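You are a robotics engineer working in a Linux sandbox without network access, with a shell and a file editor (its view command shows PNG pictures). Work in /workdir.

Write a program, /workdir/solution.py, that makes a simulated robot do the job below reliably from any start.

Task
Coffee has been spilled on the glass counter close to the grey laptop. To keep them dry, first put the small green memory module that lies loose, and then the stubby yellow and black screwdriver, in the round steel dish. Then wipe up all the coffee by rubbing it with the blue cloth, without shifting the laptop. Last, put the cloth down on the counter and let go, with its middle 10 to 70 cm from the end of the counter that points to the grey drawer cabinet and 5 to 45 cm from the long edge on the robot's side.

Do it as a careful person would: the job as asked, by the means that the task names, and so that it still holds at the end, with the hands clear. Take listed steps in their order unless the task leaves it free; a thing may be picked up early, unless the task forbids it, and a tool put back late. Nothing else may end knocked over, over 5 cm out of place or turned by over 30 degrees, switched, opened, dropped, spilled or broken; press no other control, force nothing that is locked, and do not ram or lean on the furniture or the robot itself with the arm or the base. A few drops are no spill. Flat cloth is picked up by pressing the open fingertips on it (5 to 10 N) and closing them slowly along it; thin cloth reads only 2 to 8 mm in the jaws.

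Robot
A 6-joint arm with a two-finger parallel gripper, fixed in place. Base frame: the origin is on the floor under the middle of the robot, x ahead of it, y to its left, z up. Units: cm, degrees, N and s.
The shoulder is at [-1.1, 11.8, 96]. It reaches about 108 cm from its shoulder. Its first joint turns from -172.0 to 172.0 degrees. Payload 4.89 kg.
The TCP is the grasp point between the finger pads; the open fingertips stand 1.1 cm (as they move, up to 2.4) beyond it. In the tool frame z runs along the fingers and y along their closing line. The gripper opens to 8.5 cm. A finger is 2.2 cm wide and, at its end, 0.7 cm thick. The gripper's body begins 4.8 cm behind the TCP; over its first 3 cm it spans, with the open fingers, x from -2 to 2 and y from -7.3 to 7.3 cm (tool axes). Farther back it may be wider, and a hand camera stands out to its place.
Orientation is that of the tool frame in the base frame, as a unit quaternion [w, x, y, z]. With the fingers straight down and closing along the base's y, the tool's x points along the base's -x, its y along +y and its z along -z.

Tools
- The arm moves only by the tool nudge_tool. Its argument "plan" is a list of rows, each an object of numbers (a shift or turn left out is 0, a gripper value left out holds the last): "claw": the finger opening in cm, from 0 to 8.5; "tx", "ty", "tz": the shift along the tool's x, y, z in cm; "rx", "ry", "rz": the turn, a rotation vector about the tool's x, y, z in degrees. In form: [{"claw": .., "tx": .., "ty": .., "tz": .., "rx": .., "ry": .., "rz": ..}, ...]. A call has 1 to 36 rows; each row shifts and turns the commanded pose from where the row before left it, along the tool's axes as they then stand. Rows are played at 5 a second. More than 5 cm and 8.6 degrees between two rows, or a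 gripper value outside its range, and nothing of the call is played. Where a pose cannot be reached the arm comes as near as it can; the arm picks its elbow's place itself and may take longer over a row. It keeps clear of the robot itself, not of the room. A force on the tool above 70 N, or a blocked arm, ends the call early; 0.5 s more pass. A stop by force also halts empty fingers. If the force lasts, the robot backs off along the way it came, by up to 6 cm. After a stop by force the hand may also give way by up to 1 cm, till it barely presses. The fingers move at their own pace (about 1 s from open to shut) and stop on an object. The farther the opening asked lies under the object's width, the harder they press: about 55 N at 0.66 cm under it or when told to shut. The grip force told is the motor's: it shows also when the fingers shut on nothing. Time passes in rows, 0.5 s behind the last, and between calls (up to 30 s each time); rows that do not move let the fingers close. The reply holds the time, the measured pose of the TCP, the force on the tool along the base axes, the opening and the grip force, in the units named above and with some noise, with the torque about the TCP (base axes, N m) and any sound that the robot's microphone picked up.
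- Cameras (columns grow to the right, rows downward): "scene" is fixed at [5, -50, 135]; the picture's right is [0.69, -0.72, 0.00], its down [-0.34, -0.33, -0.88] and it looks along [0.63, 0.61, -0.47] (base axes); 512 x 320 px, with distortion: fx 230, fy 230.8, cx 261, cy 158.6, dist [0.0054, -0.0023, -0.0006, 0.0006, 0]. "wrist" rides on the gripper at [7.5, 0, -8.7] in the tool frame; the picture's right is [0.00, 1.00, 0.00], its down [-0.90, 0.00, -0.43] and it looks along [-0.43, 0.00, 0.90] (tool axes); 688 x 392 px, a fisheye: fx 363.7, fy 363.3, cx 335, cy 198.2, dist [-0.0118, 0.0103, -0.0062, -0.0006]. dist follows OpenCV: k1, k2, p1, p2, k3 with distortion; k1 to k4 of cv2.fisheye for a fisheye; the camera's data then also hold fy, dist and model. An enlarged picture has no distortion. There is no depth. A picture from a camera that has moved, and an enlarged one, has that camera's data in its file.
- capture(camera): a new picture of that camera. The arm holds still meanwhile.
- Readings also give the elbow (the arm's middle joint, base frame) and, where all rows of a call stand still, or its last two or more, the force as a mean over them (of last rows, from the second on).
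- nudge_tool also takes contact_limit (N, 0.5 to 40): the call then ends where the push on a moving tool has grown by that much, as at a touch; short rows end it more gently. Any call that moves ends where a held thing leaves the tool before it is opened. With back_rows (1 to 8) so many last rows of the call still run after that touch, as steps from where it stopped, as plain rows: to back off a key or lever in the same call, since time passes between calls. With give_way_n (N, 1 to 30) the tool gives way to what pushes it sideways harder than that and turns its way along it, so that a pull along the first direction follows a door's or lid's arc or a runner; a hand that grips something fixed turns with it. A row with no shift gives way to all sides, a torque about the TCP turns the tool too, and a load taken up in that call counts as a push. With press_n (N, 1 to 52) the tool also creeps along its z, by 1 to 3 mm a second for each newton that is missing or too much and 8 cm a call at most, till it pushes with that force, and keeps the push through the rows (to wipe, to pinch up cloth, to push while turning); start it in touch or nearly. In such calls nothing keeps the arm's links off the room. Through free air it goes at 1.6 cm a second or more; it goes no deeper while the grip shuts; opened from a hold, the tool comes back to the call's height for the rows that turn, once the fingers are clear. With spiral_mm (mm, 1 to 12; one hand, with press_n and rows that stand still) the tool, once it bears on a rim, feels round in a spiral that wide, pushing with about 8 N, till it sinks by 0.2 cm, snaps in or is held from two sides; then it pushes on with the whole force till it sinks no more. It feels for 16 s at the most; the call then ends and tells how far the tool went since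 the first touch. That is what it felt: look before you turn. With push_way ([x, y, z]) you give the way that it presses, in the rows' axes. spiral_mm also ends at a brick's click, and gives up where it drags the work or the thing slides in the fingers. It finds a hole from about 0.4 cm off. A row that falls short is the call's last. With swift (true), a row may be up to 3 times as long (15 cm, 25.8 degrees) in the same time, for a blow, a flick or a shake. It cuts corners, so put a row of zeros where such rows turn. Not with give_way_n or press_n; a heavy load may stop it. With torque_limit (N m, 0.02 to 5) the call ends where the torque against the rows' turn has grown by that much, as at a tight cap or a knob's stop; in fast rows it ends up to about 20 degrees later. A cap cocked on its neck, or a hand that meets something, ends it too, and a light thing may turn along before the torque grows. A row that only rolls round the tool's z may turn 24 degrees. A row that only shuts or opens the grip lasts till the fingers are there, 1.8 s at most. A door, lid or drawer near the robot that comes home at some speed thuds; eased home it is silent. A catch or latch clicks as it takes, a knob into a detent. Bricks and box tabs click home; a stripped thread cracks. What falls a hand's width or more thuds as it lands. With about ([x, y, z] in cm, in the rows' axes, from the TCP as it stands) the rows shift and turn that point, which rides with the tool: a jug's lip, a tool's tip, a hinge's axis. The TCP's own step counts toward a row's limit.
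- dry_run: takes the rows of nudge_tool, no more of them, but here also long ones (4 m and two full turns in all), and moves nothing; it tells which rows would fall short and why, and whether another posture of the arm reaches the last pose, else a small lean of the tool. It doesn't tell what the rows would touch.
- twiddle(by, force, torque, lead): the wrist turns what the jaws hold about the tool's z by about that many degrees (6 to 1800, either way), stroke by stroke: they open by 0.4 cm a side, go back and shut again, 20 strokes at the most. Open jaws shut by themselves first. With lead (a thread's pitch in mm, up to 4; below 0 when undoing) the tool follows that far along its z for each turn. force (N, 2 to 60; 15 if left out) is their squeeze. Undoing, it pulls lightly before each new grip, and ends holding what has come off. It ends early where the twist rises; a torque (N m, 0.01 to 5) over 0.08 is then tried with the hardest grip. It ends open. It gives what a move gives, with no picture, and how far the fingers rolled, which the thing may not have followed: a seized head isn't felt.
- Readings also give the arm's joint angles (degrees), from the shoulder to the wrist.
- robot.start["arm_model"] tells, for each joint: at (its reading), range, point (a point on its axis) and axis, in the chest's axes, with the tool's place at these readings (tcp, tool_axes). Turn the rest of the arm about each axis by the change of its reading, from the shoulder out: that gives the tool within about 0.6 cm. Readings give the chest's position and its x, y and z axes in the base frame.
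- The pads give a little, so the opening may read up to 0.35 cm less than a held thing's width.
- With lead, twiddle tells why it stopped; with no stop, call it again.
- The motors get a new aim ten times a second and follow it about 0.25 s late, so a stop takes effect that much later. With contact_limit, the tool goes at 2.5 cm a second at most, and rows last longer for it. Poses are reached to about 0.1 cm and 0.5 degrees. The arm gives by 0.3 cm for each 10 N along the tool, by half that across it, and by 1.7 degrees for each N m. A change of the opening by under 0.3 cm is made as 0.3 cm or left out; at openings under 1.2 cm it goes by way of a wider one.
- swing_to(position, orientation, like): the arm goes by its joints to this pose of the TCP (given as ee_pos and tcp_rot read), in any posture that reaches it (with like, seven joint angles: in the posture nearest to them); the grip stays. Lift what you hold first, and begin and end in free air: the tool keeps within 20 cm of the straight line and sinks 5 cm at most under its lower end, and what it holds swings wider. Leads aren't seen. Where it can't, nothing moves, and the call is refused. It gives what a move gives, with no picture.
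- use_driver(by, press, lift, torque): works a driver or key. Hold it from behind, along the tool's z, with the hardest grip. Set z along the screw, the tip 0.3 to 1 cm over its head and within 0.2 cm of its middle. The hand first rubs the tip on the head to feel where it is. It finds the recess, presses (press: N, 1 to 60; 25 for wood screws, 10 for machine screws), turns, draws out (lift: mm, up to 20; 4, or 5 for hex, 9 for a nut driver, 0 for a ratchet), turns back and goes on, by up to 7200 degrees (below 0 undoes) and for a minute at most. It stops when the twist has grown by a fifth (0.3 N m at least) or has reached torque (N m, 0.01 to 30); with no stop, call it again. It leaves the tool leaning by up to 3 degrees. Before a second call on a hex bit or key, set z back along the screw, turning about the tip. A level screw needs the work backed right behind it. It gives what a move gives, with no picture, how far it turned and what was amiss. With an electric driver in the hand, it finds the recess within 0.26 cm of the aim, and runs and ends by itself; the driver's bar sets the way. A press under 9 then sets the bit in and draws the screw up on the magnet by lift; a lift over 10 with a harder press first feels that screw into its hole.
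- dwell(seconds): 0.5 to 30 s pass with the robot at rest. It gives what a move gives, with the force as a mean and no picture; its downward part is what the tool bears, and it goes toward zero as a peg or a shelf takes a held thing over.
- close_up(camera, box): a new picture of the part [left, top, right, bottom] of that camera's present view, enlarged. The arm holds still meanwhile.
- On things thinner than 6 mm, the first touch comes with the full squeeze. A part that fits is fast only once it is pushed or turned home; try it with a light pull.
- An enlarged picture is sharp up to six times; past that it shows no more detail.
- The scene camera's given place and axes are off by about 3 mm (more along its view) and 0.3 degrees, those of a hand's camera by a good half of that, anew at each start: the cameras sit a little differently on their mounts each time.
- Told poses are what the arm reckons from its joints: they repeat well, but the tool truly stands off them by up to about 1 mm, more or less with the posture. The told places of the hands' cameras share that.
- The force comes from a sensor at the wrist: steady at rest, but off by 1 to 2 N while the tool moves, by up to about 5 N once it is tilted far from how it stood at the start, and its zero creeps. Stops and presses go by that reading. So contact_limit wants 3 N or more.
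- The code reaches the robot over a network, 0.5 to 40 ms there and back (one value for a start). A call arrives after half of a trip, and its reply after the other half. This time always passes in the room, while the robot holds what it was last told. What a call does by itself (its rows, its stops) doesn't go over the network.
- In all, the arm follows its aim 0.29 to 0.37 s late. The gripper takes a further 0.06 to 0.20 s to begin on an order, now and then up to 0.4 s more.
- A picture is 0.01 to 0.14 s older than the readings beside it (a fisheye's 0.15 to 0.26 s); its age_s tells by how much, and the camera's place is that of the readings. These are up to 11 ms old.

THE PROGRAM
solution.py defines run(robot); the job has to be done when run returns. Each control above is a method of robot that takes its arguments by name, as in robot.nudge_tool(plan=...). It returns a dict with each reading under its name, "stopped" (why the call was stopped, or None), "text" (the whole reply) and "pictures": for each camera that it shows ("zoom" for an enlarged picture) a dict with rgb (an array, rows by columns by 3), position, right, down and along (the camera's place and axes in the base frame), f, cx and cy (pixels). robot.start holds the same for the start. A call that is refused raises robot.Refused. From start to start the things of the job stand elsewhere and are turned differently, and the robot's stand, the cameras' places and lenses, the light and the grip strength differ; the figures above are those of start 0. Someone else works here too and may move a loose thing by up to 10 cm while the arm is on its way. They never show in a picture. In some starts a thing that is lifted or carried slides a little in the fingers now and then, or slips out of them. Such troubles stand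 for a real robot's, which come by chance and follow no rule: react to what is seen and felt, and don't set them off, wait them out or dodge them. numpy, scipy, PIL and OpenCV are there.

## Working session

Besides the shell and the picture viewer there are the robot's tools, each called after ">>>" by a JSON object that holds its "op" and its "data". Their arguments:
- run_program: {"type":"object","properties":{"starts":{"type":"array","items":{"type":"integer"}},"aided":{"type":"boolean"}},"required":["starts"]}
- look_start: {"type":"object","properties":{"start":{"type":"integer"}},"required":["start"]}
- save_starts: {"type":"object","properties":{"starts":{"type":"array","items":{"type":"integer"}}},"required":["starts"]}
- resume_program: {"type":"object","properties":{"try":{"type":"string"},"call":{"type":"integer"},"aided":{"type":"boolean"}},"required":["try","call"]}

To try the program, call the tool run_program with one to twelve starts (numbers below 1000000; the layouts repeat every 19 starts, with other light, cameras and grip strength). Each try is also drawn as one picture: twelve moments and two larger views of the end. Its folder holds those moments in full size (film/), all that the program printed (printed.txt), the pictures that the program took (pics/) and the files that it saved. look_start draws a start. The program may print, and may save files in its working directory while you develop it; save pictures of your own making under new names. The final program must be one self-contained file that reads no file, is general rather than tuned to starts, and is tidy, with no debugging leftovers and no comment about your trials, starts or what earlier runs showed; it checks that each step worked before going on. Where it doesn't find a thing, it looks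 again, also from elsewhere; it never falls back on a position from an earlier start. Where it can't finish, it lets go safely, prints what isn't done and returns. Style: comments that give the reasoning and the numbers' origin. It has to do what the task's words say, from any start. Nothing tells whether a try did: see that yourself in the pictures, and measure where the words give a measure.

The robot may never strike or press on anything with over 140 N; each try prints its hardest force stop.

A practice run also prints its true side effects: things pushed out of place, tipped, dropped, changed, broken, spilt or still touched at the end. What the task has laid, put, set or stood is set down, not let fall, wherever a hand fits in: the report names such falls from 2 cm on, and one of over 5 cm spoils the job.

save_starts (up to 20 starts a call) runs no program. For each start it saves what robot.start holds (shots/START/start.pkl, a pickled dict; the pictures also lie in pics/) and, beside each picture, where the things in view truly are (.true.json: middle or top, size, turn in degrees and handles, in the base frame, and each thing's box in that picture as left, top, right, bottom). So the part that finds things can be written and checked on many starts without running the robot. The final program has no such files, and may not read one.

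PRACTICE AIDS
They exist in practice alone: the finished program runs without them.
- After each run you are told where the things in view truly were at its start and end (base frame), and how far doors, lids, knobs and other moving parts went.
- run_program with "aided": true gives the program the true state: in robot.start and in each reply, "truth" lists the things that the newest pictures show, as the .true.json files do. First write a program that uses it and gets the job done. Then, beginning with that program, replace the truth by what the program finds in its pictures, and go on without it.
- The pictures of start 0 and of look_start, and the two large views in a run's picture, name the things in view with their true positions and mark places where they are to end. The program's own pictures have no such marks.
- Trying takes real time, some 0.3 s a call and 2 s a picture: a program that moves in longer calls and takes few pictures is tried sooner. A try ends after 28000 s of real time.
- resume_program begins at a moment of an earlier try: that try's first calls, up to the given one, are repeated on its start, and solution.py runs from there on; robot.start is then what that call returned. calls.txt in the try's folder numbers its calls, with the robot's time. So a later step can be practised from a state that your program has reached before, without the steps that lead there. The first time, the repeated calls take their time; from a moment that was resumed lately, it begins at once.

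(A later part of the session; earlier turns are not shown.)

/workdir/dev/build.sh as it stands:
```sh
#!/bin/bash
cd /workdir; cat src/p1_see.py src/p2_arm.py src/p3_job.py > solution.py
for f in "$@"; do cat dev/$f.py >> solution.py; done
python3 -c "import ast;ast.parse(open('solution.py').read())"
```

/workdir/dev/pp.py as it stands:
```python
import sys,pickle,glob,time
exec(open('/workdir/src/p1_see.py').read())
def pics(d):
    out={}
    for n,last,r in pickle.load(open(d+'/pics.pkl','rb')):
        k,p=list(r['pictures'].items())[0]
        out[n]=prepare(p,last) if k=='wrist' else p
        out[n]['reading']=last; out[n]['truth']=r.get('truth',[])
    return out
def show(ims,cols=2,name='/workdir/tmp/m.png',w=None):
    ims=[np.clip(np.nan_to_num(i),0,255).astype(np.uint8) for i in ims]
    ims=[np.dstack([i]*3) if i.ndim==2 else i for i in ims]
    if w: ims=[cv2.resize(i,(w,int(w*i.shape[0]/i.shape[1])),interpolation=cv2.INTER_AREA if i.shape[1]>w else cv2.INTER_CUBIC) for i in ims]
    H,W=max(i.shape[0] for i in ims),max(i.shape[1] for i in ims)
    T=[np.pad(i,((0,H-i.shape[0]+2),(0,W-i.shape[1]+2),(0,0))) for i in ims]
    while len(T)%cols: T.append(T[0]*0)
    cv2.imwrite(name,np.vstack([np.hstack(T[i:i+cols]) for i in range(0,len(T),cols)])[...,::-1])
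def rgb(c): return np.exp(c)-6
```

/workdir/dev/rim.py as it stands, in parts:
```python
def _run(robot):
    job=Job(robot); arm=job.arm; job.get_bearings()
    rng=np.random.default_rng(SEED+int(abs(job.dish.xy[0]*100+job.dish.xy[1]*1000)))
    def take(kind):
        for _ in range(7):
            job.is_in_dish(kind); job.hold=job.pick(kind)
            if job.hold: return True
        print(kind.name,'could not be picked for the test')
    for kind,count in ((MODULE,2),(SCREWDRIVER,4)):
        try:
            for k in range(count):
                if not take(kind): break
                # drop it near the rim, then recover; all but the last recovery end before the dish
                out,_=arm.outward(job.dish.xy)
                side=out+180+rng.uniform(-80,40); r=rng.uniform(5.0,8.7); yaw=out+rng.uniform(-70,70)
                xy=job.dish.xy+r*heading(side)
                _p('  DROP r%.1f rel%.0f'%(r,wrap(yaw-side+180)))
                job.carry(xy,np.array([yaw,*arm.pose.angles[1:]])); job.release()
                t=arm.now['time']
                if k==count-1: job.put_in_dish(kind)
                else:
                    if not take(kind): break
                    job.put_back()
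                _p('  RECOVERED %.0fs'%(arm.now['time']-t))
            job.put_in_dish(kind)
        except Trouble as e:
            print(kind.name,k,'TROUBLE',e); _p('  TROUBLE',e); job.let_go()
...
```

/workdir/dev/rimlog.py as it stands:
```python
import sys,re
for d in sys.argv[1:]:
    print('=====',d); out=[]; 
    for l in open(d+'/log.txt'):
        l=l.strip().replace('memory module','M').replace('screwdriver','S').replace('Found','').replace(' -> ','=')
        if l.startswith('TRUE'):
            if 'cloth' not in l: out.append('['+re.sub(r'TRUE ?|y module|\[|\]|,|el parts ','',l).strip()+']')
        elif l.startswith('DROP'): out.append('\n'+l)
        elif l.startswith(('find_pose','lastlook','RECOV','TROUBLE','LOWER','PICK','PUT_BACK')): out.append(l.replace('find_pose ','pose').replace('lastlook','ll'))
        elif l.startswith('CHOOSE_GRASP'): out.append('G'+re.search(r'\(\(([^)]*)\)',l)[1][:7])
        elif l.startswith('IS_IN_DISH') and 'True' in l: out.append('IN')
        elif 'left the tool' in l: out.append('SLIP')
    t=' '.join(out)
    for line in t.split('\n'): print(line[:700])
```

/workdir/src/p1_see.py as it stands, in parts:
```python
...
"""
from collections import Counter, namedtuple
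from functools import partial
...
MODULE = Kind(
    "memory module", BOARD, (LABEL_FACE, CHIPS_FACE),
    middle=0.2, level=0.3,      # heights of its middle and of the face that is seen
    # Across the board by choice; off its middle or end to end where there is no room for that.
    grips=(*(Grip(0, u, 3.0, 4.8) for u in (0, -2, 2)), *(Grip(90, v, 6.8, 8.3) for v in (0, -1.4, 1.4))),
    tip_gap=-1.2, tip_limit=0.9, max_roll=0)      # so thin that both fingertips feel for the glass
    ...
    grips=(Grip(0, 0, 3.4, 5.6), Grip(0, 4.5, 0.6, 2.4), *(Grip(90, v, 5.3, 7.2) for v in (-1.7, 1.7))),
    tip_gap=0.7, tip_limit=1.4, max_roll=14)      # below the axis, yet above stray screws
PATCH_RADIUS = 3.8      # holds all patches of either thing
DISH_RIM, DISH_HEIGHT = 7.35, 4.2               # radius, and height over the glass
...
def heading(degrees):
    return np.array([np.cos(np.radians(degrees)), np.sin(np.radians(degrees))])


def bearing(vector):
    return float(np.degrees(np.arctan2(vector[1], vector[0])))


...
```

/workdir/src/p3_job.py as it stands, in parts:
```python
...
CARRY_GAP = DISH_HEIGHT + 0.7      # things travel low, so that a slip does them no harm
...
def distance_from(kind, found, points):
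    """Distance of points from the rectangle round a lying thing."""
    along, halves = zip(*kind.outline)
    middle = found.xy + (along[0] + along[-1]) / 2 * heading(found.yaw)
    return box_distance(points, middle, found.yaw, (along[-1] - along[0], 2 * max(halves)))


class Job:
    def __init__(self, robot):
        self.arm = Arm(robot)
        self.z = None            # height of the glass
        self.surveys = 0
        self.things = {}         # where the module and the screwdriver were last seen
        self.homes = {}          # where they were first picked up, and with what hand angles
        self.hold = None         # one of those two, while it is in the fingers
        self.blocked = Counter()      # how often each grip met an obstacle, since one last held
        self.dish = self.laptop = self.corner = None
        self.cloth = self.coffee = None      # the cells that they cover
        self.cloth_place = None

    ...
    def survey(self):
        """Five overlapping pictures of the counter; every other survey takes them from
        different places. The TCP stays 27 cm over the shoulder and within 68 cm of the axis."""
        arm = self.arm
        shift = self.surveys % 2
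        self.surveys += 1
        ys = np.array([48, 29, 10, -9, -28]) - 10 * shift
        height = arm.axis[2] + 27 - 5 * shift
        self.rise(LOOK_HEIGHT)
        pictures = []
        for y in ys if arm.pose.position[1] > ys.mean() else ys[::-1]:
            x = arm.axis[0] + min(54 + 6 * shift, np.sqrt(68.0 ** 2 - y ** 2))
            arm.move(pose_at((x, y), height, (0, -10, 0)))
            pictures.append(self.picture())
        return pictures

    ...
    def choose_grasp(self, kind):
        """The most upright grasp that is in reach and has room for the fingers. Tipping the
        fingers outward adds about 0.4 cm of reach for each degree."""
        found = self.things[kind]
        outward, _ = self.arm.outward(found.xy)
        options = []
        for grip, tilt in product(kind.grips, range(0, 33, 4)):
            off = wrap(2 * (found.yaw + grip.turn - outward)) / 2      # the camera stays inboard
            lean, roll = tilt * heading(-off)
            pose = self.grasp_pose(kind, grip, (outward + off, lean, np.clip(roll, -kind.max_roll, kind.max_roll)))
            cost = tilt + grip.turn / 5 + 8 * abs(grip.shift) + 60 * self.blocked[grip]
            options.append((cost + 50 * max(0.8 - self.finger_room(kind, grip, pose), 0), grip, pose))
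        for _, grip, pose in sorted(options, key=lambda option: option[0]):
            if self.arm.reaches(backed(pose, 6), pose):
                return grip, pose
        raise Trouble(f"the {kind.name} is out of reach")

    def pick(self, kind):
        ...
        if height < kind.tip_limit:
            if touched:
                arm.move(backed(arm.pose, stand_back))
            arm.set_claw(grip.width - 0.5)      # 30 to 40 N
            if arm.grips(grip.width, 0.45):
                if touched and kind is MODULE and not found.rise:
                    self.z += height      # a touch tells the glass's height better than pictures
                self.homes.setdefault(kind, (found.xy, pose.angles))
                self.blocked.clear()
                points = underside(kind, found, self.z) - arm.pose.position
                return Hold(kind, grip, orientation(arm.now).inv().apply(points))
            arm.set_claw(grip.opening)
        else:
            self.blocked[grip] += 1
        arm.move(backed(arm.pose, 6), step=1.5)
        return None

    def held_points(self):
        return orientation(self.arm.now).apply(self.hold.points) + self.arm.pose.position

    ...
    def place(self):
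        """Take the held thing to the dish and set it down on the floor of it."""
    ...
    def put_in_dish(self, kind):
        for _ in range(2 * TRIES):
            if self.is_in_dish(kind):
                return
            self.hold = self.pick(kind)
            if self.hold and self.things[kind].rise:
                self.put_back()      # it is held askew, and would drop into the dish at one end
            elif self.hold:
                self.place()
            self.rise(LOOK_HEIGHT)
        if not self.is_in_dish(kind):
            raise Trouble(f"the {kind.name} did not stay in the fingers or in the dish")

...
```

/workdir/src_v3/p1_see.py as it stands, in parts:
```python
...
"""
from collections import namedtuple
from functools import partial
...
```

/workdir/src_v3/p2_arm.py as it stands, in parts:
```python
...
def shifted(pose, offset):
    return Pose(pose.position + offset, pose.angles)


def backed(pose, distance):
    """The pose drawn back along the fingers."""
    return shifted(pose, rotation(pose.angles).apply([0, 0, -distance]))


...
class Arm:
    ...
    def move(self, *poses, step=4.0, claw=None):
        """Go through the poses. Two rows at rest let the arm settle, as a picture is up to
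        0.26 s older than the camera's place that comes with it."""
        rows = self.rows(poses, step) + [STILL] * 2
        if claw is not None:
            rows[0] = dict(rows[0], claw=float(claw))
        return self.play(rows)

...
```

```bash
cd /workdir; python3 dev/rimlog.py runs/023_start* | sed -e 's/poseS=/S=/g; s/poseM=/M=/g; s/PUT_BACK=None/PB/g; s/PICK //g' | cut -c1-560; python3 dev/drops.py 'runs/023_*' SM >/dev/null
```

```text
===== runs/023_start1
[emor 82.9 24.2 80.2 6.0 0] [l parts dish 88.7 -23.6 82.1 -157.0 0] [S 54.0 27.9 81.6 -132.0 0] [emor 48.2 -34.0 81.9 -85.0 0] G0,0,3.0 M=(83.02,24.46,5,s0.91) M=Hold(M,0,0) 
DROP r7.9 rel-70 [emor 80.9 -24.0 80.2 -83.0 0] M=(81.06,-23.75,-81,s0.83,rise0.15,p3,r-9) G90,-1.4 M=(81.12,-23.74,-83,s0.88) M=Hold(M,90,-1.4) LOWER=-0.02 PB RECOVERED 44s [emor 83.1 24.2 80.2 -85.0 0] [l parts dish 91.8 -20.7 82.1 170.0 0] G0,0,3.0 M=(83.17,24.42,-85,s0.84) M=None [emor 79.0 15.5 80.2 -85.0 0] G0,0,3.0 M=(79.08,15.70,-85,s0.85) M=Hold(M,0,0) 
DROP r5.7 rel-0 [emor 82.6 -21.6 82.5 -177.0 45] M=(82.87,-21.38,-176,s0.91,rise2.18,p47,r2) G0,0,3.0 M=(82.86,-21.38,-178,s0.89,rise2.18,p47,r2) M=Hold(M,0,0) LOWER=-0.28 PB [emor 83.6 24.3 80.2 -175.0 0] G0,0,3.0 M=(83.74,24.59,-175,s0.91) M=Hold(M,0,0) SLIP [emor 87.9 2.8 80.2 177.0 0] G0,0,3.0 M=(88.11,3.05,177,s0.92) M=Hold(M,0,0) [emor 92.5 -17.9 85.0 167.0 0] LOWER=1.41 [emor 92.6 -17.8 81.6 167.0 0] M=(92.88,-17.60,-194,s0.89,rise1.12,p-2,r6) IN RECOVERED 111s M=(92.83,-17.60,166,s0.89,rise1.34,p-4,r-0) IN G0,0,3.4 S=(55.52,29.72,-132,s0.88) S=Ho
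DROP r5.9 rel93 [S 88.7 -17.0 84.1 -156.0 75] S=(91.01,-15.74,-161,s0.88,rise1.62,p-12,r0) G90,1.70 S=(90.98,-16.05,-162,s0.86,rise1.62,p-12,r0) S=Hold(S,90,1.7) SLIP PB RECOVERED 31s [emor 92.9 -18.0 81.6 165.0 0] [S 78.5 -12.2 81.7 -164.0 42] G0,0,3.4 S=(80.76,-11.29,-169,s0.92) S=Hold(S,0,0) 
DROP r8.5 rel122 [S 85.5 -3.0 81.4 -160.0 78] G0,0,3.4 S=(87.69,-1.96,-168,s0.85) S=Hold(S,0,0) LOWER=-0.03 PB RECOVERED 33s [S 54.4 27.7 81.4 -123.0 78] G0,0,3.4 S=(55.50,29.88,-128,s0.87) S=Hold(S,0,0) 
DROP r6.2 rel22 SLIP [S 59.7 1.6 80.9 177.0 166] G0,0,3.4 S=(61.97,1.72,178,s0.88) S=Hold(S,0,0) LOWER=-0.03 PB RECOVERED 30s [S 54.1 27.9 80.9 -132.0 166] G0,0,3.4 S=(55.57,29.71,-131,s0.87) S=Hold(S,0,0) 
DROP r6.2 rel4 [S 89.6 -12.2 83.8 120.0 118] S=(90.48,-12.91,117,s0.93,rise3.73,p54,r0) G0,0,3.4 S=(90.45,-13.04,119,s0.94,rise3.73,p54,r0) S=Hold(S,0,0) LOWER=-0.43 PB [S 56.1 23.1 81.6 -152.0 0] G0,0,3.4 S=(58.13,24.32,-153,s0.87) S=Hold(S,0,0) SLIP [S 56.2 20.4 81.6 -156.0 64] G0,0,3.4 S=(58.41,21.48,-148,s0.88) S=Hold(S,0,0) [S 91.7 -21.4 86.8 161.0 65] LOWER=1.37 [S 91.7 -21.3 83.0 161.0 64] S=(94.44,-22.01,-192,s0.90,rise0.91,p9,r0) IN RECOVERED 110s S=(94.36,-21.98,168,s0.89,rise0.96,p7,r0) IN
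===== runs/023_start16
[emor 86.1 39.6 80.2 147.0 0] [l parts dish 80.4 -7.3 82.1 -180.0 0] [S 63.8 17.9 81.6 110.0 0] [emor 48.2 -34.0 81.9 -85.0 0] G0,0,3.0 M=(86.08,39.75,147,s0.89) M=Hold(M,0,0) 
DROP r5.0 rel-29 [emor 76.1 -6.7 83.1 151.0 26] M=(75.75,-6.64,-29,s0.83,rise3.35,p27,r-9) G0,-2,3. M=(75.87,-6.65,-29,s0.85,rise3.35,p27,r-9) M=Hold(M,0,-2) SLIP PB RECOVERED 34s [emor 85.1 12.9 80.2 127.0 180] G0,0,3.0 M=(85.18,13.01,-54,s0.94) M=None G0,0,3.0 M=(90.85,6.82,-54,s0.95) M=Hold(M,0,0) 
DROP r7.9 rel-97 [emor 70.1 -12.7 80.2 145.0 0] M=(70.01,-12.52,145,s0.92,rise0.20,p-4,r10) G0,0,3.0 M=(70.21,-12.57,144,s0.90) M=Hold(M,0,0) [emor 80.2 -9.8 85.1 174.0 1] LOWER=1.39 [emor 80.1 -9.8 81.6 174.0 0] M=(80.00,-9.70,-186,s0.91,rise1.49,p-2,r13) IN RECOVERED 49s M=(79.91,-9.66,174,s0.91,rise1.67,p-4,r6) IN G0,0,3.4 S=(64.68,15.94,112,s0.89) S=Hold(S,0,0) 
DROP r8.7 rel116 [S 70.7 -1.1 81.3 -92.0 114] G0,0,3.4 S=(70.59,1.20,-99,s0.91) S=Hold(S,0,0) LOWER=0.01 PB RECOVERED 33s [S 63.4 17.8 81.3 119.0 114] G0,0,3.4 S=(64.55,15.98,111,s0.89) S=Hold(S,0,0) 
DROP r6.4 rel7 [S 73.6 2.7 81.6 -174.0 22] S=(75.92,3.05,-171,s0.95,rise-0.28,p8,r0) G90,-1.7 S=(75.86,2.91,-173,s0.91) S=Hold(S,90,-1.7) SLIP PB RECOVERED 34s [S 60.5 12.6 81.6 -169.0 22] G0,0,3.4 S=(62.55,13.19,-167,s0.91) S=Hold(S,0,0) 
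DROP r7.0 rel24 [S 70.0 -8.3 83.8 -160.0 47] S=(71.68,-7.63,-158,s0.94,rise3.56,p45,r0) G0,0,3.4 S=(71.61,-7.55,-157,s0.95,rise3.56,p45,r0) S=Hold(S,0,0) LOWER=0.35 PB RECOVERED 38s [S 60.4 18.0 81.4 108.0 78] G0,0,3.4 S=(60.96,16.15,101,s0.89) S=Hold(S,0,0) 
DROP r8.5 rel-18 [S 75.3 -17.4 81.6 -50.0 0] S=(73.70,-15.52,-50,s0.91,rise0.09,p6,r0) G90,-1.7 S=(73.82,-15.53,-54,s0.93) S=Hold(S,90,-1.7) [S 81.5 -5.7 86.6 -20.0 3] LOWER=1.40 [S 81.2 -6.0 83.0 -20.0 0] S=(79.04,-5.08,-21,s0.90,rise1.07,p7,r0) IN RECOVERED 48s S=(79.08,-5.08,-21,s0.90,rise1.06,p5,r0) IN
===== runs/023_start18
[emor 61.6 12.3 80.2 -99.0 0] [l parts dish 86.8 -4.4 82.1 179.0 0] [S 47.1 14.6 81.6 -143.0 0] G0,0,3.0 M=(61.67,12.29,-98,s0.87) M=Hold(M,0,0) 
DROP r8.0 rel53 [emor 79.7 1.8 80.2 -148.0 0] M=(79.56,1.60,-149,s0.88,rise0.34,p-2,r20) G90,0,6. M=(79.57,1.66,-148,s0.87) M=Hold(M,90,0) LOWER=0.04 PB RECOVERED 40s [emor 61.6 12.4 80.2 -9.0 0] G0,0,3.0 M=(61.59,12.22,-9,s0.93) M=Hold(M,0,0) 
DROP r8.0 rel-43 [emor 77.0 -6.8 82.4 -21.0 37] M=(76.89,-6.98,-21,s0.93,rise2.30,p-33,r26) G0,-2,3. M=(76.83,-6.94,-20,s0.92,rise2.30,p-33,r26) M=Hold(M,0,-2) LOWER=-0.04 PB [emor 61.7 13.1 80.2 85.0 0] G0,0,3.0 M=(61.78,13.20,85,s0.87) M=None [emor 60.5 7.4 80.2 85.0 0] G0,0,3.0 M=(60.57,7.60,85,s0.87) M=Hold(M,0,0) [emor 87.0 -1.9 85.0 -4.0 0] LOWER=1.40 [emor 86.8 -1.8 81.6 -4.0 0] M=(86.74,-2.02,-4,s0.92,rise1.38,p2,r-9) IN RECOVERED 112s M=(86.79,-1.96,-3,s0.90,rise1.31,p2,r-7) IN G0,0,3.4 S=(48.89,15.81,-143,s0.88) S=Hold(S,0,0) 
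DROP r5.9 rel34 [emor 87.5 -1.9 81.6 -6.0 0] [S 81.4 -1.9 84.5 178.0 46] S=(83.47,-2.02,-187,s0.87,rise2.17,p-16,r0) G0,4.50, S=(83.62,-1.96,-184,s0.81,rise2.17,p-16,r0) S=Hold(S,0,4.5) LOWER=0.13 PB RECOVERED 39s [S 46.7 14.4 81.7 -143.0 42] G0,0,3.4 S=(48.45,15.80,-146,s0.86) S=Hold(S,0,0) 
DROP r8.1 rel-108 [S 75.3 -7.1 80.9 116.0 166] S=(76.11,-9.24,116,s0.94,rise0.18,p5,r0) G0,0,3.4 S=(75.90,-9.04,116,s0.88) S=Hold(S,0,0) LOWER=-0.46 PB RECOVERED 42s [S 47.3 14.9 80.9 -148.0 166] G0,0,3.4 S=(49.08,15.95,-147,s0.87) S=Hold(S,0,0) 
DROP r7.0 rel-45 [S 76.5 -6.4 82.9 165.0 131] S=(77.96,-7.01,-191,s0.94,rise2.82,p39,r0) G0,4.50, S=(78.15,-7.06,-192,s0.92,rise2.82,p39,r0) S=None [S 75.1 -7.4 81.4 146.0 100] S=(76.92,-8.97,152,s0.91,rise-0.09,p8,r0) G90,1.70 S=(77.05,-8.50,155,s0.95) S=Hold(S,90,1.7) LOWER=0.01 PB RECOVERED 61s [S 47.8 17.6 81.4 118.0 100] G0,0,3.4 S=(48.58,15.53,126,s0.85) S=Hold(S,0,0) 
DROP r7.5 rel30 [S 78.5 -10.6 83.5 -143.0 97] S=(79.71,-9.90,-136,s0.92,rise3.58,p46,r0) G0,0,3.4 S=(79.88,-9.77,-133,s0.93,rise3.58,p46,r0) S=Hold(S,0,0) LOWER=-0.77 PB [S 47.3 13.3 81.6 -147.0 64] G0,0,3.4 S=(49.33,14.34,-140,s0.87) S=Hold(S,0,0) [S 86.5 -5.5 86.4 169.0 64] LOWER=1.38 [S 86.3 -5.5 83.0 169.0 64] S=(88.60,-6.14,176,s0.91,rise1.30,p8,r0) IN RECOVERED 84s S=(88.76,-6.19,-186,s0.91,rise1.05,p11,r0) IN
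===== runs/023_start2
[emor 54.8 29.8 80.2 124.0 0] [l parts dish 80.9 -25.0 82.1 176.0 0] [S 66.2 27.8 81.6 -70.0 0] [emor 43.2 -34.0 81.9 -85.0 0] G0,0,3.0 M=(54.92,29.95,123,s0.90) M=Hold(M,0,0) 
DROP r8.3 rel1 [emor 77.2 -15.8 80.2 113.0 0] M=(77.37,-15.64,112,s0.85,rise-0.03,p3,r11) G0,0,3.0 M=(77.35,-15.64,114,s0.81) M=Hold(M,0,0) LOWER=-0.03 PB RECOVERED 43s [emor 54.9 29.8 80.2 123.0 0] G0,0,3.0 M=(55.05,29.89,124,s0.91) M=Hold(M,0,0) 
DROP r8.1 rel49 [emor 84.8 -15.2 80.2 118.0 180] M=(84.81,-15.11,-61,s0.91,rise0.13,p2,r-0) G0,-2,3. M=(84.89,-15.15,-62,s0.89) M=Hold(M,0,-2) [emor 82.1 -23.0 85.1 162.0 180] LOWER=1.39 [emor 82.2 -23.1 81.6 162.0 180] M=(82.26,-22.99,-17,s0.94,rise1.46,p1,r-1) IN RECOVERED 48s M=(82.48,-23.01,-18,s0.92,rise1.02,p-1,r-4) IN G0,0,3.4 S=(65.58,29.80,-70,s0.92) S=Hold(S,0,0) 
DROP r5.0 rel53 [S 78.2 -20.2 84.4 156.0 46] S=(80.29,-20.92,150,s0.89,rise1.99,p-12,r0) G0,0,3.4 S=(80.33,-20.90,152,s0.90,rise1.99,p-12,r0) S=None S=(80.36,-20.95,150,s0.89,rise1.88,p-10,r0) G90,1.70 S=(80.39,-20.82,149,s0.95,rise1.88,p-10,r0) S=None S=(80.30,-20.95,150,s0.89,rise1.87,p-12,r0) G90,-1.7 S=(80.25,-20.94,150,s0.95,rise1.87,p-12,r0) S=None [emor 82.5 -23.6 81.6 171.0 180] [l parts dish 81.4 -25.8 82.1 179.0 0] [S 77.9 -21.5 84.4 167.0 46] S=(80.30,-21.83,-196,s0.89,rise1.77,p-12,r0) G90,-1.7 S=(80.15,-21.86,-200,s0.95,rise1.77,p-12,r0) S=N
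===== runs/023_start5
[emor 65.3 30.1 80.2 43.0 0] [l parts dish 87.3 -12.1 82.1 -37.0 0] [S 52.9 32.5 81.6 -104.0 0] [emor 48.2 -29.0 81.9 -85.0 0] G0,0,3.0 M=(65.04,30.13,43,s0.89) M=Hold(M,0,0) 
DROP r6.6 rel-20 [emor 82.8 -12.1 83.1 1.0 27] M=(82.65,-11.89,1,s0.87,rise3.01,p28,r0) G0,0,3.0 M=(82.67,-11.90,1,s0.88,rise3.01,p28,r0) M=Hold(M,0,0) LOWER=0.02 PB RECOVERED 41s [emor 64.9 30.1 80.2 44.0 0] G0,0,3.0 M=(64.82,30.21,43,s0.91) M=Hold(M,0,0) 
DROP r5.5 rel31 [emor 82.3 -11.3 83.3 33.0 27] M=(82.34,-11.15,32,s0.90,rise3.13,p26,r17) G0,-2,3. M=(82.22,-11.21,33,s0.85,rise3.13,p26,r17) M=Hold(M,0,-2) LOWER=-0.13 PB [emor 65.0 30.1 80.2 36.0 0] G0,0,3.0 M=(64.86,30.24,35,s0.91) M=Hold(M,0,0) [emor 87.5 -9.1 85.1 -8.0 0] LOWER=1.39 [emor 87.8 -9.2 81.6 -8.0 0] M=(87.56,-9.00,-8,s0.89,rise1.68,p2,r12) IN RECOVERED 89s M=(87.68,-9.03,-9,s0.90,rise1.43,p2,r-13) IN G0,0,3.4 S=(53.21,34.61,-104,s0.90) S=Hold(S,0,0) 
DROP r6.7 rel23 [S 77.4 1.2 81.6 -143.0 22] G0,0,3.4 S=(78.95,2.64,-140,s0.94) S=Hold(S,0,0) LOWER=0.02 PB RECOVERED 33s [S 52.7 32.5 81.6 -103.0 22] G0,0,3.4 S=(53.11,34.56,-100,s0.91) S=Hold(S,0,0) 
DROP r6.8 rel25 [S 80.7 0.1 80.9 179.0 166] G0,0,3.4 S=(82.63,0.29,-180,s0.90) S=Hold(S,0,0) SLIP PB RECOVERED 27s [S 51.6 32.6 81.4 -82.0 78] G0,0,3.4 S=(51.07,34.75,-89,s0.87) S=Hold(S,0,0) 
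DROP r6.0 rel-24 SLIP [S 58.7 14.7 80.9 -139.0 166] G0,0,3.4 S=(60.12,16.22,-138,s0.89) S=Hold(S,0,0) SLIP PB RECOVERED 21s [S 54.6 15.4 81.6 -97.0 22] G0,0,3.4 S=(54.76,17.57,-94,s0.91) S=Hold(S,0,0) 
DROP r5.5 rel-20 SLIP [S 59.8 1.8 81.6 -160.0 0] G0,0,3.4 S=(61.71,2.76,-160,s0.89) S=Hold(S,0,0) [S 87.1 -13.2 86.6 172.0 7] LOWER=1.41 [S 87.1 -13.4 83.0 172.0 0] S=(89.53,-13.43,172,s0.91,rise1.12,p10,r0) IN RECOVERED 40s S=(89.59,-13.51,171,s0.91,rise0.89,p9,r0) IN
===== runs/023_start9
[emor 66.0 11.5 80.2 -169.0 0] [l parts dish 80.5 -21.7 82.1 -79.0 0] [S 52.3 12.2 81.6 24.0 0] G0,0,3.0 M=(65.92,11.22,-169,s0.92) M=Hold(M,0,0) 
DROP r5.4 rel101 [emor 80.2 -18.3 81.6 -176.0 0] M=(80.07,-18.44,-176,s0.89,rise1.46,p-3,r-6) IN G90,1.40 M=(80.12,-18.16,-177,s0.92,rise1.46,p-3,r-6) M=Hold(M,90,1.4) LOWER=-0.26 PB RECOVERED 42s [emor 66.0 11.3 80.2 -79.0 0] G0,0,3.0 M=(65.87,11.33,-79,s0.91) M=None [emor 60.8 6.9 80.2 -78.0 0] G0,0,3.0 M=(60.75,6.92,-78,s0.90) M=Hold(M,0,0) 
DROP r6.5 rel63 [emor 74.0 -20.3 84.4 50.0 0] M=(74.00,-20.48,49,s0.92,rise3.78,p4,r8) G90,1.40 M=(74.12,-20.59,46,s0.78,rise3.78,p4,r8) M=Hold(M,90,1.4) LOWER=-0.65 PB [emor 65.8 11.3 80.2 104.0 0] G0,0,3.0 M=(65.77,11.33,104,s0.90) M=Hold(M,0,0) [emor 79.7 -24.5 85.1 164.0 0] LOWER=1.39 [emor 79.6 -24.7 81.6 164.0 0] M=(79.45,-24.81,-197,s0.90,rise1.46,p-4,r9) IN RECOVERED 88s M=(79.47,-24.81,163,s0.89,rise1.42,p-4,r2) IN G0,0,3.4 S=(50.26,11.04,24,s0.89) S=Hold(S,0,0) 
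DROP r8.3 rel36 [S 72.6 -17.7 81.7 76.0 42] S=(72.11,-20.14,72,s0.95,rise-0.08,p8,r0) G90,1.70 S=(72.03,-20.01,75,s0.94) S=Hold(S,90,1.7) LOWER=0.43 PB RECOVERED 39s [S 49.9 13.1 81.6 118.0 0] G0,0,3.4 S=(50.73,11.26,117,s0.88) S=Hold(S,0,0) 
DROP r6.4 rel2 [S 71.0 -22.7 84.2 -176.0 48] S=(72.55,-22.73,-176,s0.94,rise3.89,p52,r0) G0,0,3.4 S=(72.60,-22.77,-178,s0.95,rise3.89,p52,r0) S=Hold(S,0,0) LOWER=-0.10 PB RECOVERED 38s [S 47.2 7.9 81.7 -162.0 42] G0,0,3.4 S=(49.11,8.49,-166,s0.87) S=Hold(S,0,0) 
DROP r8.4 rel-22 [S 65.3 -24.4 81.6 109.0 64] S=(65.85,-26.74,114,s0.93,rise-0.01,p8,r0) G90,-1.7 S=(65.83,-26.67,118,s0.93) S=Hold(S,90,-1.7) LOWER=-0.02 PB RECOVERED 39s [S 49.8 13.2 81.6 106.0 64] G0,0,3.4 S=(50.14,11.01,112,s0.88) S=Hold(S,0,0) 
DROP r8.4 rel57 [S 68.3 -14.6 81.0 -134.0 154] G0,0,3.4 S=(69.73,-13.43,-136,s0.91) S=Hold(S,0,0) [S 80.9 -21.0 85.8 163.0 161] LOWER=1.42 [S 81.1 -20.8 82.4 165.0 154] S=(83.36,-21.58,-196,s0.92,rise0.76,p10,r0) IN RECOVERED 40s S=(83.27,-21.60,-197,s0.92,rise0.97,p9,r0) IN
```

View /workdir/tmp/m.png

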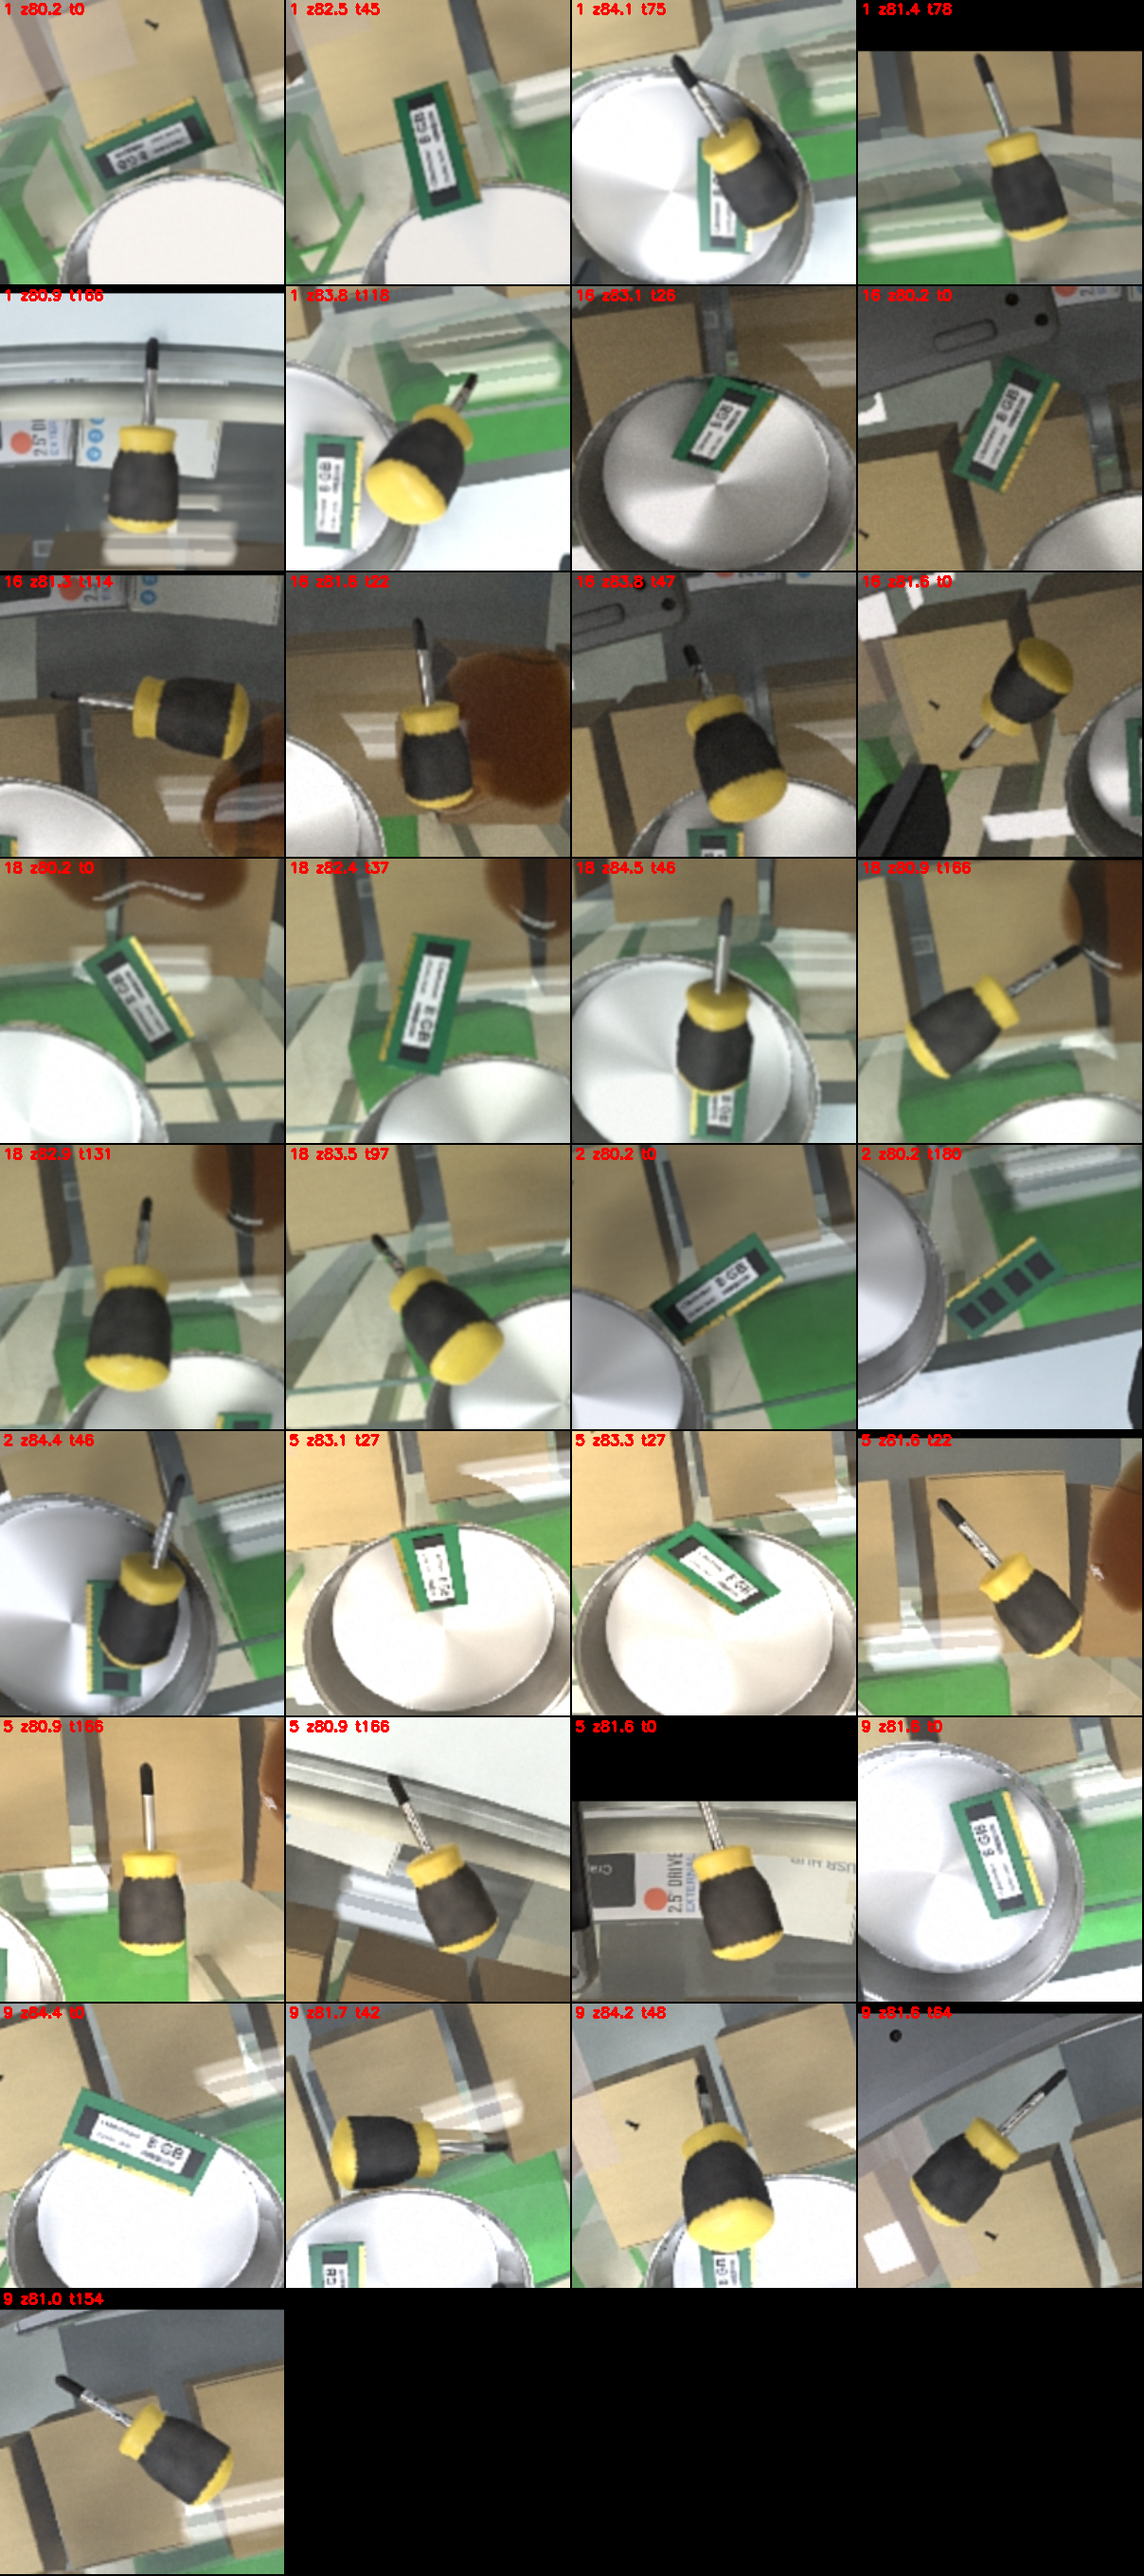

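```bash
cd /workdir; n=$(grep -n "DROP" runs/023_start1/log.txt | head -1 | cut -d: -f1); sed -n "$((n+14)),$((n+34))p" runs/023_start1/log.txt | cut -c1-150; echo; awk '/DROP r5.0/{f=1} f' runs/023_start2/log.txt | grep -E -B2 "PICK|CHOOSE" | grep -E "CHOOSE|stopped|PICK|TOUCH" | cut -c1-130 | head -36
```

```text
    #32 picture
    #33 t66 n5 [81.11, -17.48, 96.96] F [0.0, 0.2, -0.1] w 8.51 0.0 
    #34 picture
  find_pose memory module -> Found(81.06,-23.75,-81,s0.83,rise0.15,p3,r-9)
  find_leaning memory module -> Found(81.06,-23.75,-81,s0.83)
  find_dish -> Found(88.91,-23.30,0,s0.80)
  IS_IN_DISH memory module -> False
    #35 dry every row is in reach
  CHOOSE_GRASP memory module -> ((90,-1.40,6.80,8.30),Pose([ 79.7 -24.   81.1],[ 9.  0. -0.]))
    #36 t70 n8 [79.71, -24.0, 87.15] F [0.0, 0.0, 0.3] w 8.51 0.1 
    #37 picture
  find_pose memory module -> Found(81.12,-23.74,-83,s0.88)
    #38 t71 n3 [79.71, -23.91, 86.12] F [0.3, 0.1, -0.1] w 8.51 0.0 
    #39 t77 n23 [79.76, -23.92, 81.23] F [-0.1, 0.6, 2.7] w 8.23 0.9 stopped in row 23: the force on the tool changed by as much as was asked; the com
    #40 t78 n3 [79.75, -23.94, 81.61] F [0.1, 0.0, -0.5] w 8.23 0.1 
    #41 t80 n4 [79.75, -23.94, 81.75] F [0.0, 0.2, 2.3] w 6.75 25.1 
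  PICK memory module -> Hold(memory module,90,-1.4)
    #42 t82 n7 [79.68, -23.94, 86.52] F [-2.7, 0.0, -0.4] w 6.75 25.4 
  ROUTE -> [89.04  4.26]
    #43 t88 n28 [81.9, 24.24, 86.59] F [0.2, 0.0, -0.2] w 6.75 25.6 
    #44 t93 n23 [81.9, 24.25, 81.74] F [0.1, 0.0, 0.1] w 6.75 25.5 stopped in row 22: the force on the tool changed by as much as was asked; the comma

  CHOOSE_GRASP screwdriver -> ((0,0,3.40,5.60),Pose([ 80.3 -20.9  84. ],[-30.   0.   0.]))
    #129 t239 n16 [80.39, -20.92, 86.2] F [-0.4, -0.3, 0.4] w 5.64 0.0 stopped in row 14: the force on the tool changed by as much
  PICK screwdriver -> None
  CHOOSE_GRASP screwdriver -> ((90,1.70,5.30,7.20),Pose([ 79.4 -22.4  84.3],[ 60.   3. -12.]))
    #144 t262 n15 [78.94, -22.16, 86.56] F [-0.1, -0.7, 1.5] w 7.24 0.5 stopped in row 14: the force on the tool changed by as muc
  PICK screwdriver -> None
  CHOOSE_GRASP screwdriver -> ((90,-1.70,5.30,7.20),Pose([ 81.2 -19.5  83.4],[60.  0. -0.]))
  PICK screwdriver -> None
  CHOOSE_GRASP screwdriver -> ((90,-1.70,5.30,7.20),Pose([ 80.8 -20.2  83.3],[74.  0. -0.]))
    #176 t317 n16 [80.69, -20.24, 85.73] F [-1.1, -0.1, 1.1] w 7.24 0.4 stopped in row 13: the force on the tool changed by as muc
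  PICK screwdriver -> None
  CHOOSE_GRASP screwdriver -> ((0,4.50,0.60,2.40),Pose([ 76.1 -20.5  85.1],[-17.   0.   0.]))
    #191 t341 n17 [76.34, -20.5, 86.64] F [-0.7, -0.4, 0.8] w 2.37 0.1 stopped in row 16: the force on the tool changed by as much
  PICK screwdriver -> None
  CHOOSE_GRASP screwdriver -> ((0,0,3.40,5.60),Pose([ 80.3 -21.9  83.7],[-19.   0.   0.]))
    #206 t362 n16 [80.45, -21.9, 86.19] F [-0.9, -0.4, 0.5] w 5.64 0.1 stopped in row 12: the force on the tool changed by as much
  PICK screwdriver -> None
  CHOOSE_GRASP screwdriver -> ((90,1.70,5.30,7.20),Pose([ 79.5 -23.4  84.4],[ 70.   1. -12.]))
    #221 t386 n15 [79.14, -23.26, 86.57] F [0.2, -1.6, 1.6] w 7.24 0.3 stopped in row 14: the force on the tool changed by as much
  PICK screwdriver -> None
  CHOOSE_GRASP screwdriver -> ((90,-1.70,5.30,7.20),Pose([ 80.9 -20.2  83.4],[72.  0. -0.]))
    #236 t411 n15 [80.74, -20.26, 85.75] F [-0.9, -0.5, 1.7] w 7.24 0.8 stopped in row 13: the force on the tool changed by as muc
  PICK screwdriver -> None
  CHOOSE_GRASP screwdriver -> ((0,4.50,0.60,2.40),Pose([ 76.2 -20.5  85.1],[-18.   0.   0.]))
    #251 t435 n18 [76.33, -20.52, 86.61] F [-0.9, -0.5, 0.9] w 2.37 0.2 stopped in row 16: the force on the tool changed by as muc
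  PICK screwdriver -> None
  CHOOSE_GRASP screwdriver -> ((0,0,3.40,5.60),Pose([ 80.4 -21.9  83.7],[-18.   0.   0.]))
    #266 t457 n16 [80.49, -21.86, 86.15] F [-0.2, -0.8, 1.9] w 5.64 0.1 stopped in row 13: the force on the tool changed by as muc
  PICK screwdriver -> None
  CHOOSE_GRASP screwdriver -> ((90,1.70,5.30,7.20),Pose([ 79.6 -23.4  84.2],[ 71.   1. -12.]))
    #281 t479 n16 [79.05, -23.09, 87.16] F [-0.5, -0.7, 0.5] w 7.24 0.0 stopped in row 11: the force on the tool changed by as muc
  PICK screwdriver -> None
  CHOOSE_GRASP screwdriver -> ((0,0,3.40,5.60),Pose([ 80.4 -22.1  83.8],[-24.   0.   0.]))
    #296 t503 n16 [80.35, -22.09, 86.22] F [0.2, -0.8, 0.6] w 5.64 0.1 stopped in row 13: the force on the tool changed by as much
  PICK screwdriver -> None
  CHOOSE_GRASP screwdriver -> ((90,-1.70,5.30,7.20),Pose([ 81.  -20.5  83.4],[68.  0. -0.]))
```

```bash
cd /workdir; python3 - <<'E'
p='src/p1_see.py'; s=open(p).read()
s=s.replace("from collections import Counter, namedtuple","from collections import namedtuple")
s=s.replace("tip_gap=0.7, tip_limit=1.4,","tip_gap=0.7, tip_limit=2.4,")
open(p,'w').write(s)
p='src/p3_job.py'; s=open(p).read()
s=s.replace("""        self.blocked = Counter()      # how often each grip met an obstacle, since one last held
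""","""        self.failures = []       # grips that did not hold, each with the thing's place then
""")
s=s.replace("""            cost = tilt + grip.turn / 5 + 8 * abs(grip.shift) + 60 * self.blocked[grip]
""","""            failures = sum(old == grip and np.linalg.norm(xy - found.xy) < 1.5 for old, xy in self.failures)
            cost = tilt + grip.turn / 5 + 8 * abs(grip.shift) + 60 * failures
""")
s=s.replace("""        \"\"\"The most upright grasp that is in reach and has room for the fingers. Tipping the
        fingers outward adds about 0.4 cm of reach for each degree.\"\"\"""","""        \"\"\"The most upright grasp that is in reach, has room for the fingers and has not just
        failed. Tipping the fingers outward adds about 0.4 cm of reach for each degree.\"\"\"""")
s=s.replace("""                self.blocked.clear()
""","")
s=s.replace("""        else:
            self.blocked[grip] += 1
""","""        self.failures.append((grip, found.xy))
""")
s=s.replace("""        arm = self.arm
        missing = self.z + CARRY_GAP - self.held_points()[:, 2].min()
        if missing > 0.3:
            arm.move(backed(arm.pose, missing), step=1.0)
""","""        arm, found = self.arm, self.things[self.hold.kind]
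        missing = self.z + CARRY_GAP - self.held_points()[:, 2].min()
        if missing > 0.3:
            # What lies under the dish's overhanging wall is drawn out from there first.
            tucked = 0 if found.rise else DISH_RIM + 0.7 - distance_from(self.hold.kind, found, self.dish.xy)
            free = shifted(arm.pose, [*max(tucked, 0) * heading(bearing(found.xy - self.dish.xy)), 0.2])
            arm.move(free, backed(free, missing - 0.2), step=1.0)
""")
open(p,'w').write(s)
s=open('dev/rim.py').read()
s=s.replace("SEED=2","SEED=3").replace("r=rng.uniform(5.0,8.7)","r=rng.uniform(7.3,8.7) if kind is MODULE else rng.uniform(4.3,6.2)")
open('dev/rim.py','w').write(s)
E
grep -n "def carry" -A18 src/p3_job.py; grep -n "def place" -A32 src/p3_job.py
```

```text
256:    def carrying_pose(self, xy, angles):
257-        """The pose that has the held thing over xy, just above the height of the rim."""
258-        points = rotation(angles).apply(self.hold.points)
259-        return pose_at(xy - points[0, :2], self.z + CARRY_GAP - points[:, 2].min(), angles)
260-
261-    def choose_place(self):
262-        """Where in the dish the thing and the opening fingers keep clear of the wall. The module
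263-        goes to one side, so that the screwdriver can lie next to it instead of on it."""
264-        hold = self.hold
265-        outward, _ = self.arm.outward(self.dish.xy)
266-        _, lean, roll = self.arm.pose.angles
267-        spots = Grid.around(self.dish.xy, 4.0, 0.25).xy.reshape(-1, 2)
268-        options = []
269-        for off in range(-75, 76, 15):
270-            turn = rotation((outward + off, lean, roll))
271-            origin = turn.apply(hold.points[0])[:2]
272-            body = spots[:, None] + turn.apply(hold.points)[:, :2] - origin
273-            tips = spots[:, None] + turn.apply(fingertips(hold.grip.width + 1.0))[:, :2] - origin
274-            room = DISH_FLOOR - np.linalg.norm(np.hstack([body, tips]) - self.dish.xy, axis=-1).max(1)
--
306:    def carry(self, xy, angles):
307-        """Lift the held thing over the height of the rim and take it to xy. True if still held."""
308-        arm, found = self.arm, self.things[self.hold.kind]
309-        missing = self.z + CARRY_GAP - self.held_points()[:, 2].min()
310-        if missing > 0.3:
311-            # What lies under the dish's overhanging wall is drawn out from there first.
312-            tucked = 0 if found.rise else DISH_RIM + 0.7 - distance_from(self.hold.kind, found, self.dish.xy)
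313-            free = shifted(arm.pose, [*max(tucked, 0) * heading(bearing(found.xy - self.dish.xy)), 0.2])
314-            arm.move(free, backed(free, missing - 0.2), step=1.0)
315-        if self.still_held():
316-            here, start = self.held_points()[0, :2], arm.pose.angles
317-            corner = self.route(here, xy) if np.linalg.norm(xy - here) > 12 else (here + xy) / 2
318-            legs = np.linalg.norm([corner - here, xy - corner], axis=1) + 1e-6
319-            arm.move(self.carrying_pose(corner, start + legs[0] / legs.sum() * (angles - start)),
320-                     self.carrying_pose(xy, angles), step=2.0)
321-        return self.still_held()
322-
323-    def lower(self):
324-        """Feel the held thing down. Returns how high over the glass it met something."""
342:    def place(self):
343-        """Take the held thing to the dish and set it down on the floor of it."""
344-        arm = self.arm
345-        for _ in range(4):
346-            if not self.carry(*self.choose_place()):
347-                return self.release()
348-            # The dish may have been moved since it was seen, and the module with it. Load and
349-            # fingers hide half of its outline, so a weaker fit will do where it is expected.
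350-            found = find_dish([self.picture()], self.z, self.dish.xy - SEARCH, self.dish.xy + SEARCH)
351-            moved = found.xy - self.dish.xy
352-            as_expected = np.linalg.norm(moved) < 1.2
353-            if found.score < (0.75 if as_expected else 1.0) * GOOD_DISH:
354-                break
355-            self.dish = found
356-            if self.hold.kind is SCREWDRIVER:
357-                self.things[MODULE] = self.things[MODULE]._replace(xy=self.things[MODULE].xy + moved)
358-            if not as_expected:
359-                continue
360-            arm.move(shifted(arm.pose, [*moved, 0]))
361-            if not self.still_held():
362-                return self.release()
363-            over_floor = self.lower() - DISH_FLOOR_HEIGHT      # 0.4 cm where it rests on the module
364-            if abs(over_floor) < 0.7 or not self.still_held():
365-                return self.release()
366-            if over_floor > 0:      # it met the wall: its long end may point the other way
367-                points = self.hold.points
368-                self.hold = self.hold._replace(points=points[0] + (points - points[0]) * [-1, -1, 1])
369-        self.put_back()      # a wider search is made with empty hands
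370-        self.locate_dish()
371-
372-    def put_in_dish(self, kind):
373-        for _ in range(2 * TRIES):
374-            if self.is_in_dish(kind):
```

```bash
cd /workdir; python3 - <<'E'
p='src/p3_job.py'; s=open(p).read()
s=s.replace("""        arm, found = self.arm, self.things[self.hold.kind]
        missing = self.z + CARRY_GAP - self.held_points()[:, 2].min()
        if missing > 0.3:
            # What lies under the dish's overhanging wall is drawn out from there first.
            tucked = 0 if found.rise else DISH_RIM + 0.7 - distance_from(self.hold.kind, found, self.dish.xy)
            free = shifted(arm.pose, [*max(tucked, 0) * heading(bearing(found.xy - self.dish.xy)), 0.2])
            arm.move(free, backed(free, missing - 0.2), step=1.0)
""","""        arm = self.arm
        missing = self.z + CARRY_GAP - self.held_points()[:, 2].min()
        if missing > 0.3:
            arm.move(backed(arm.pose, missing), step=1.0)
""")
s=s.replace("""    def held_points(self):
""","""    def draw_out(self, kind):
        \"\"\"Slide the thing out from under the dish's overhanging wall, or lifting would shift that.\"\"\"
        found = self.things[kind]
        tucked = DISH_RIM + 0.7 - distance_from(kind, found, self.dish.xy)
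        if tucked > 0:
            away = heading(bearing(found.xy - self.dish.xy))
            self.arm.move(shifted(self.arm.pose, [*tucked * away, 0.2]), step=1.0)

    def held_points(self):
""")
s=s.replace("""            elif self.hold:
                self.place()
""","""            elif self.hold:
                self.draw_out(kind)
                self.place()
""")
open(p,'w').write(s)
s=open('dev/rim.py').read()
s=s.replace("            if job.hold: return True","            if job.hold and not job.things[kind].rise: job.draw_out(kind)\n            if job.hold: return True")
open('dev/rim.py','w').write(s)
E
dev/build.sh hooks rim
```

```text
(no output)
```

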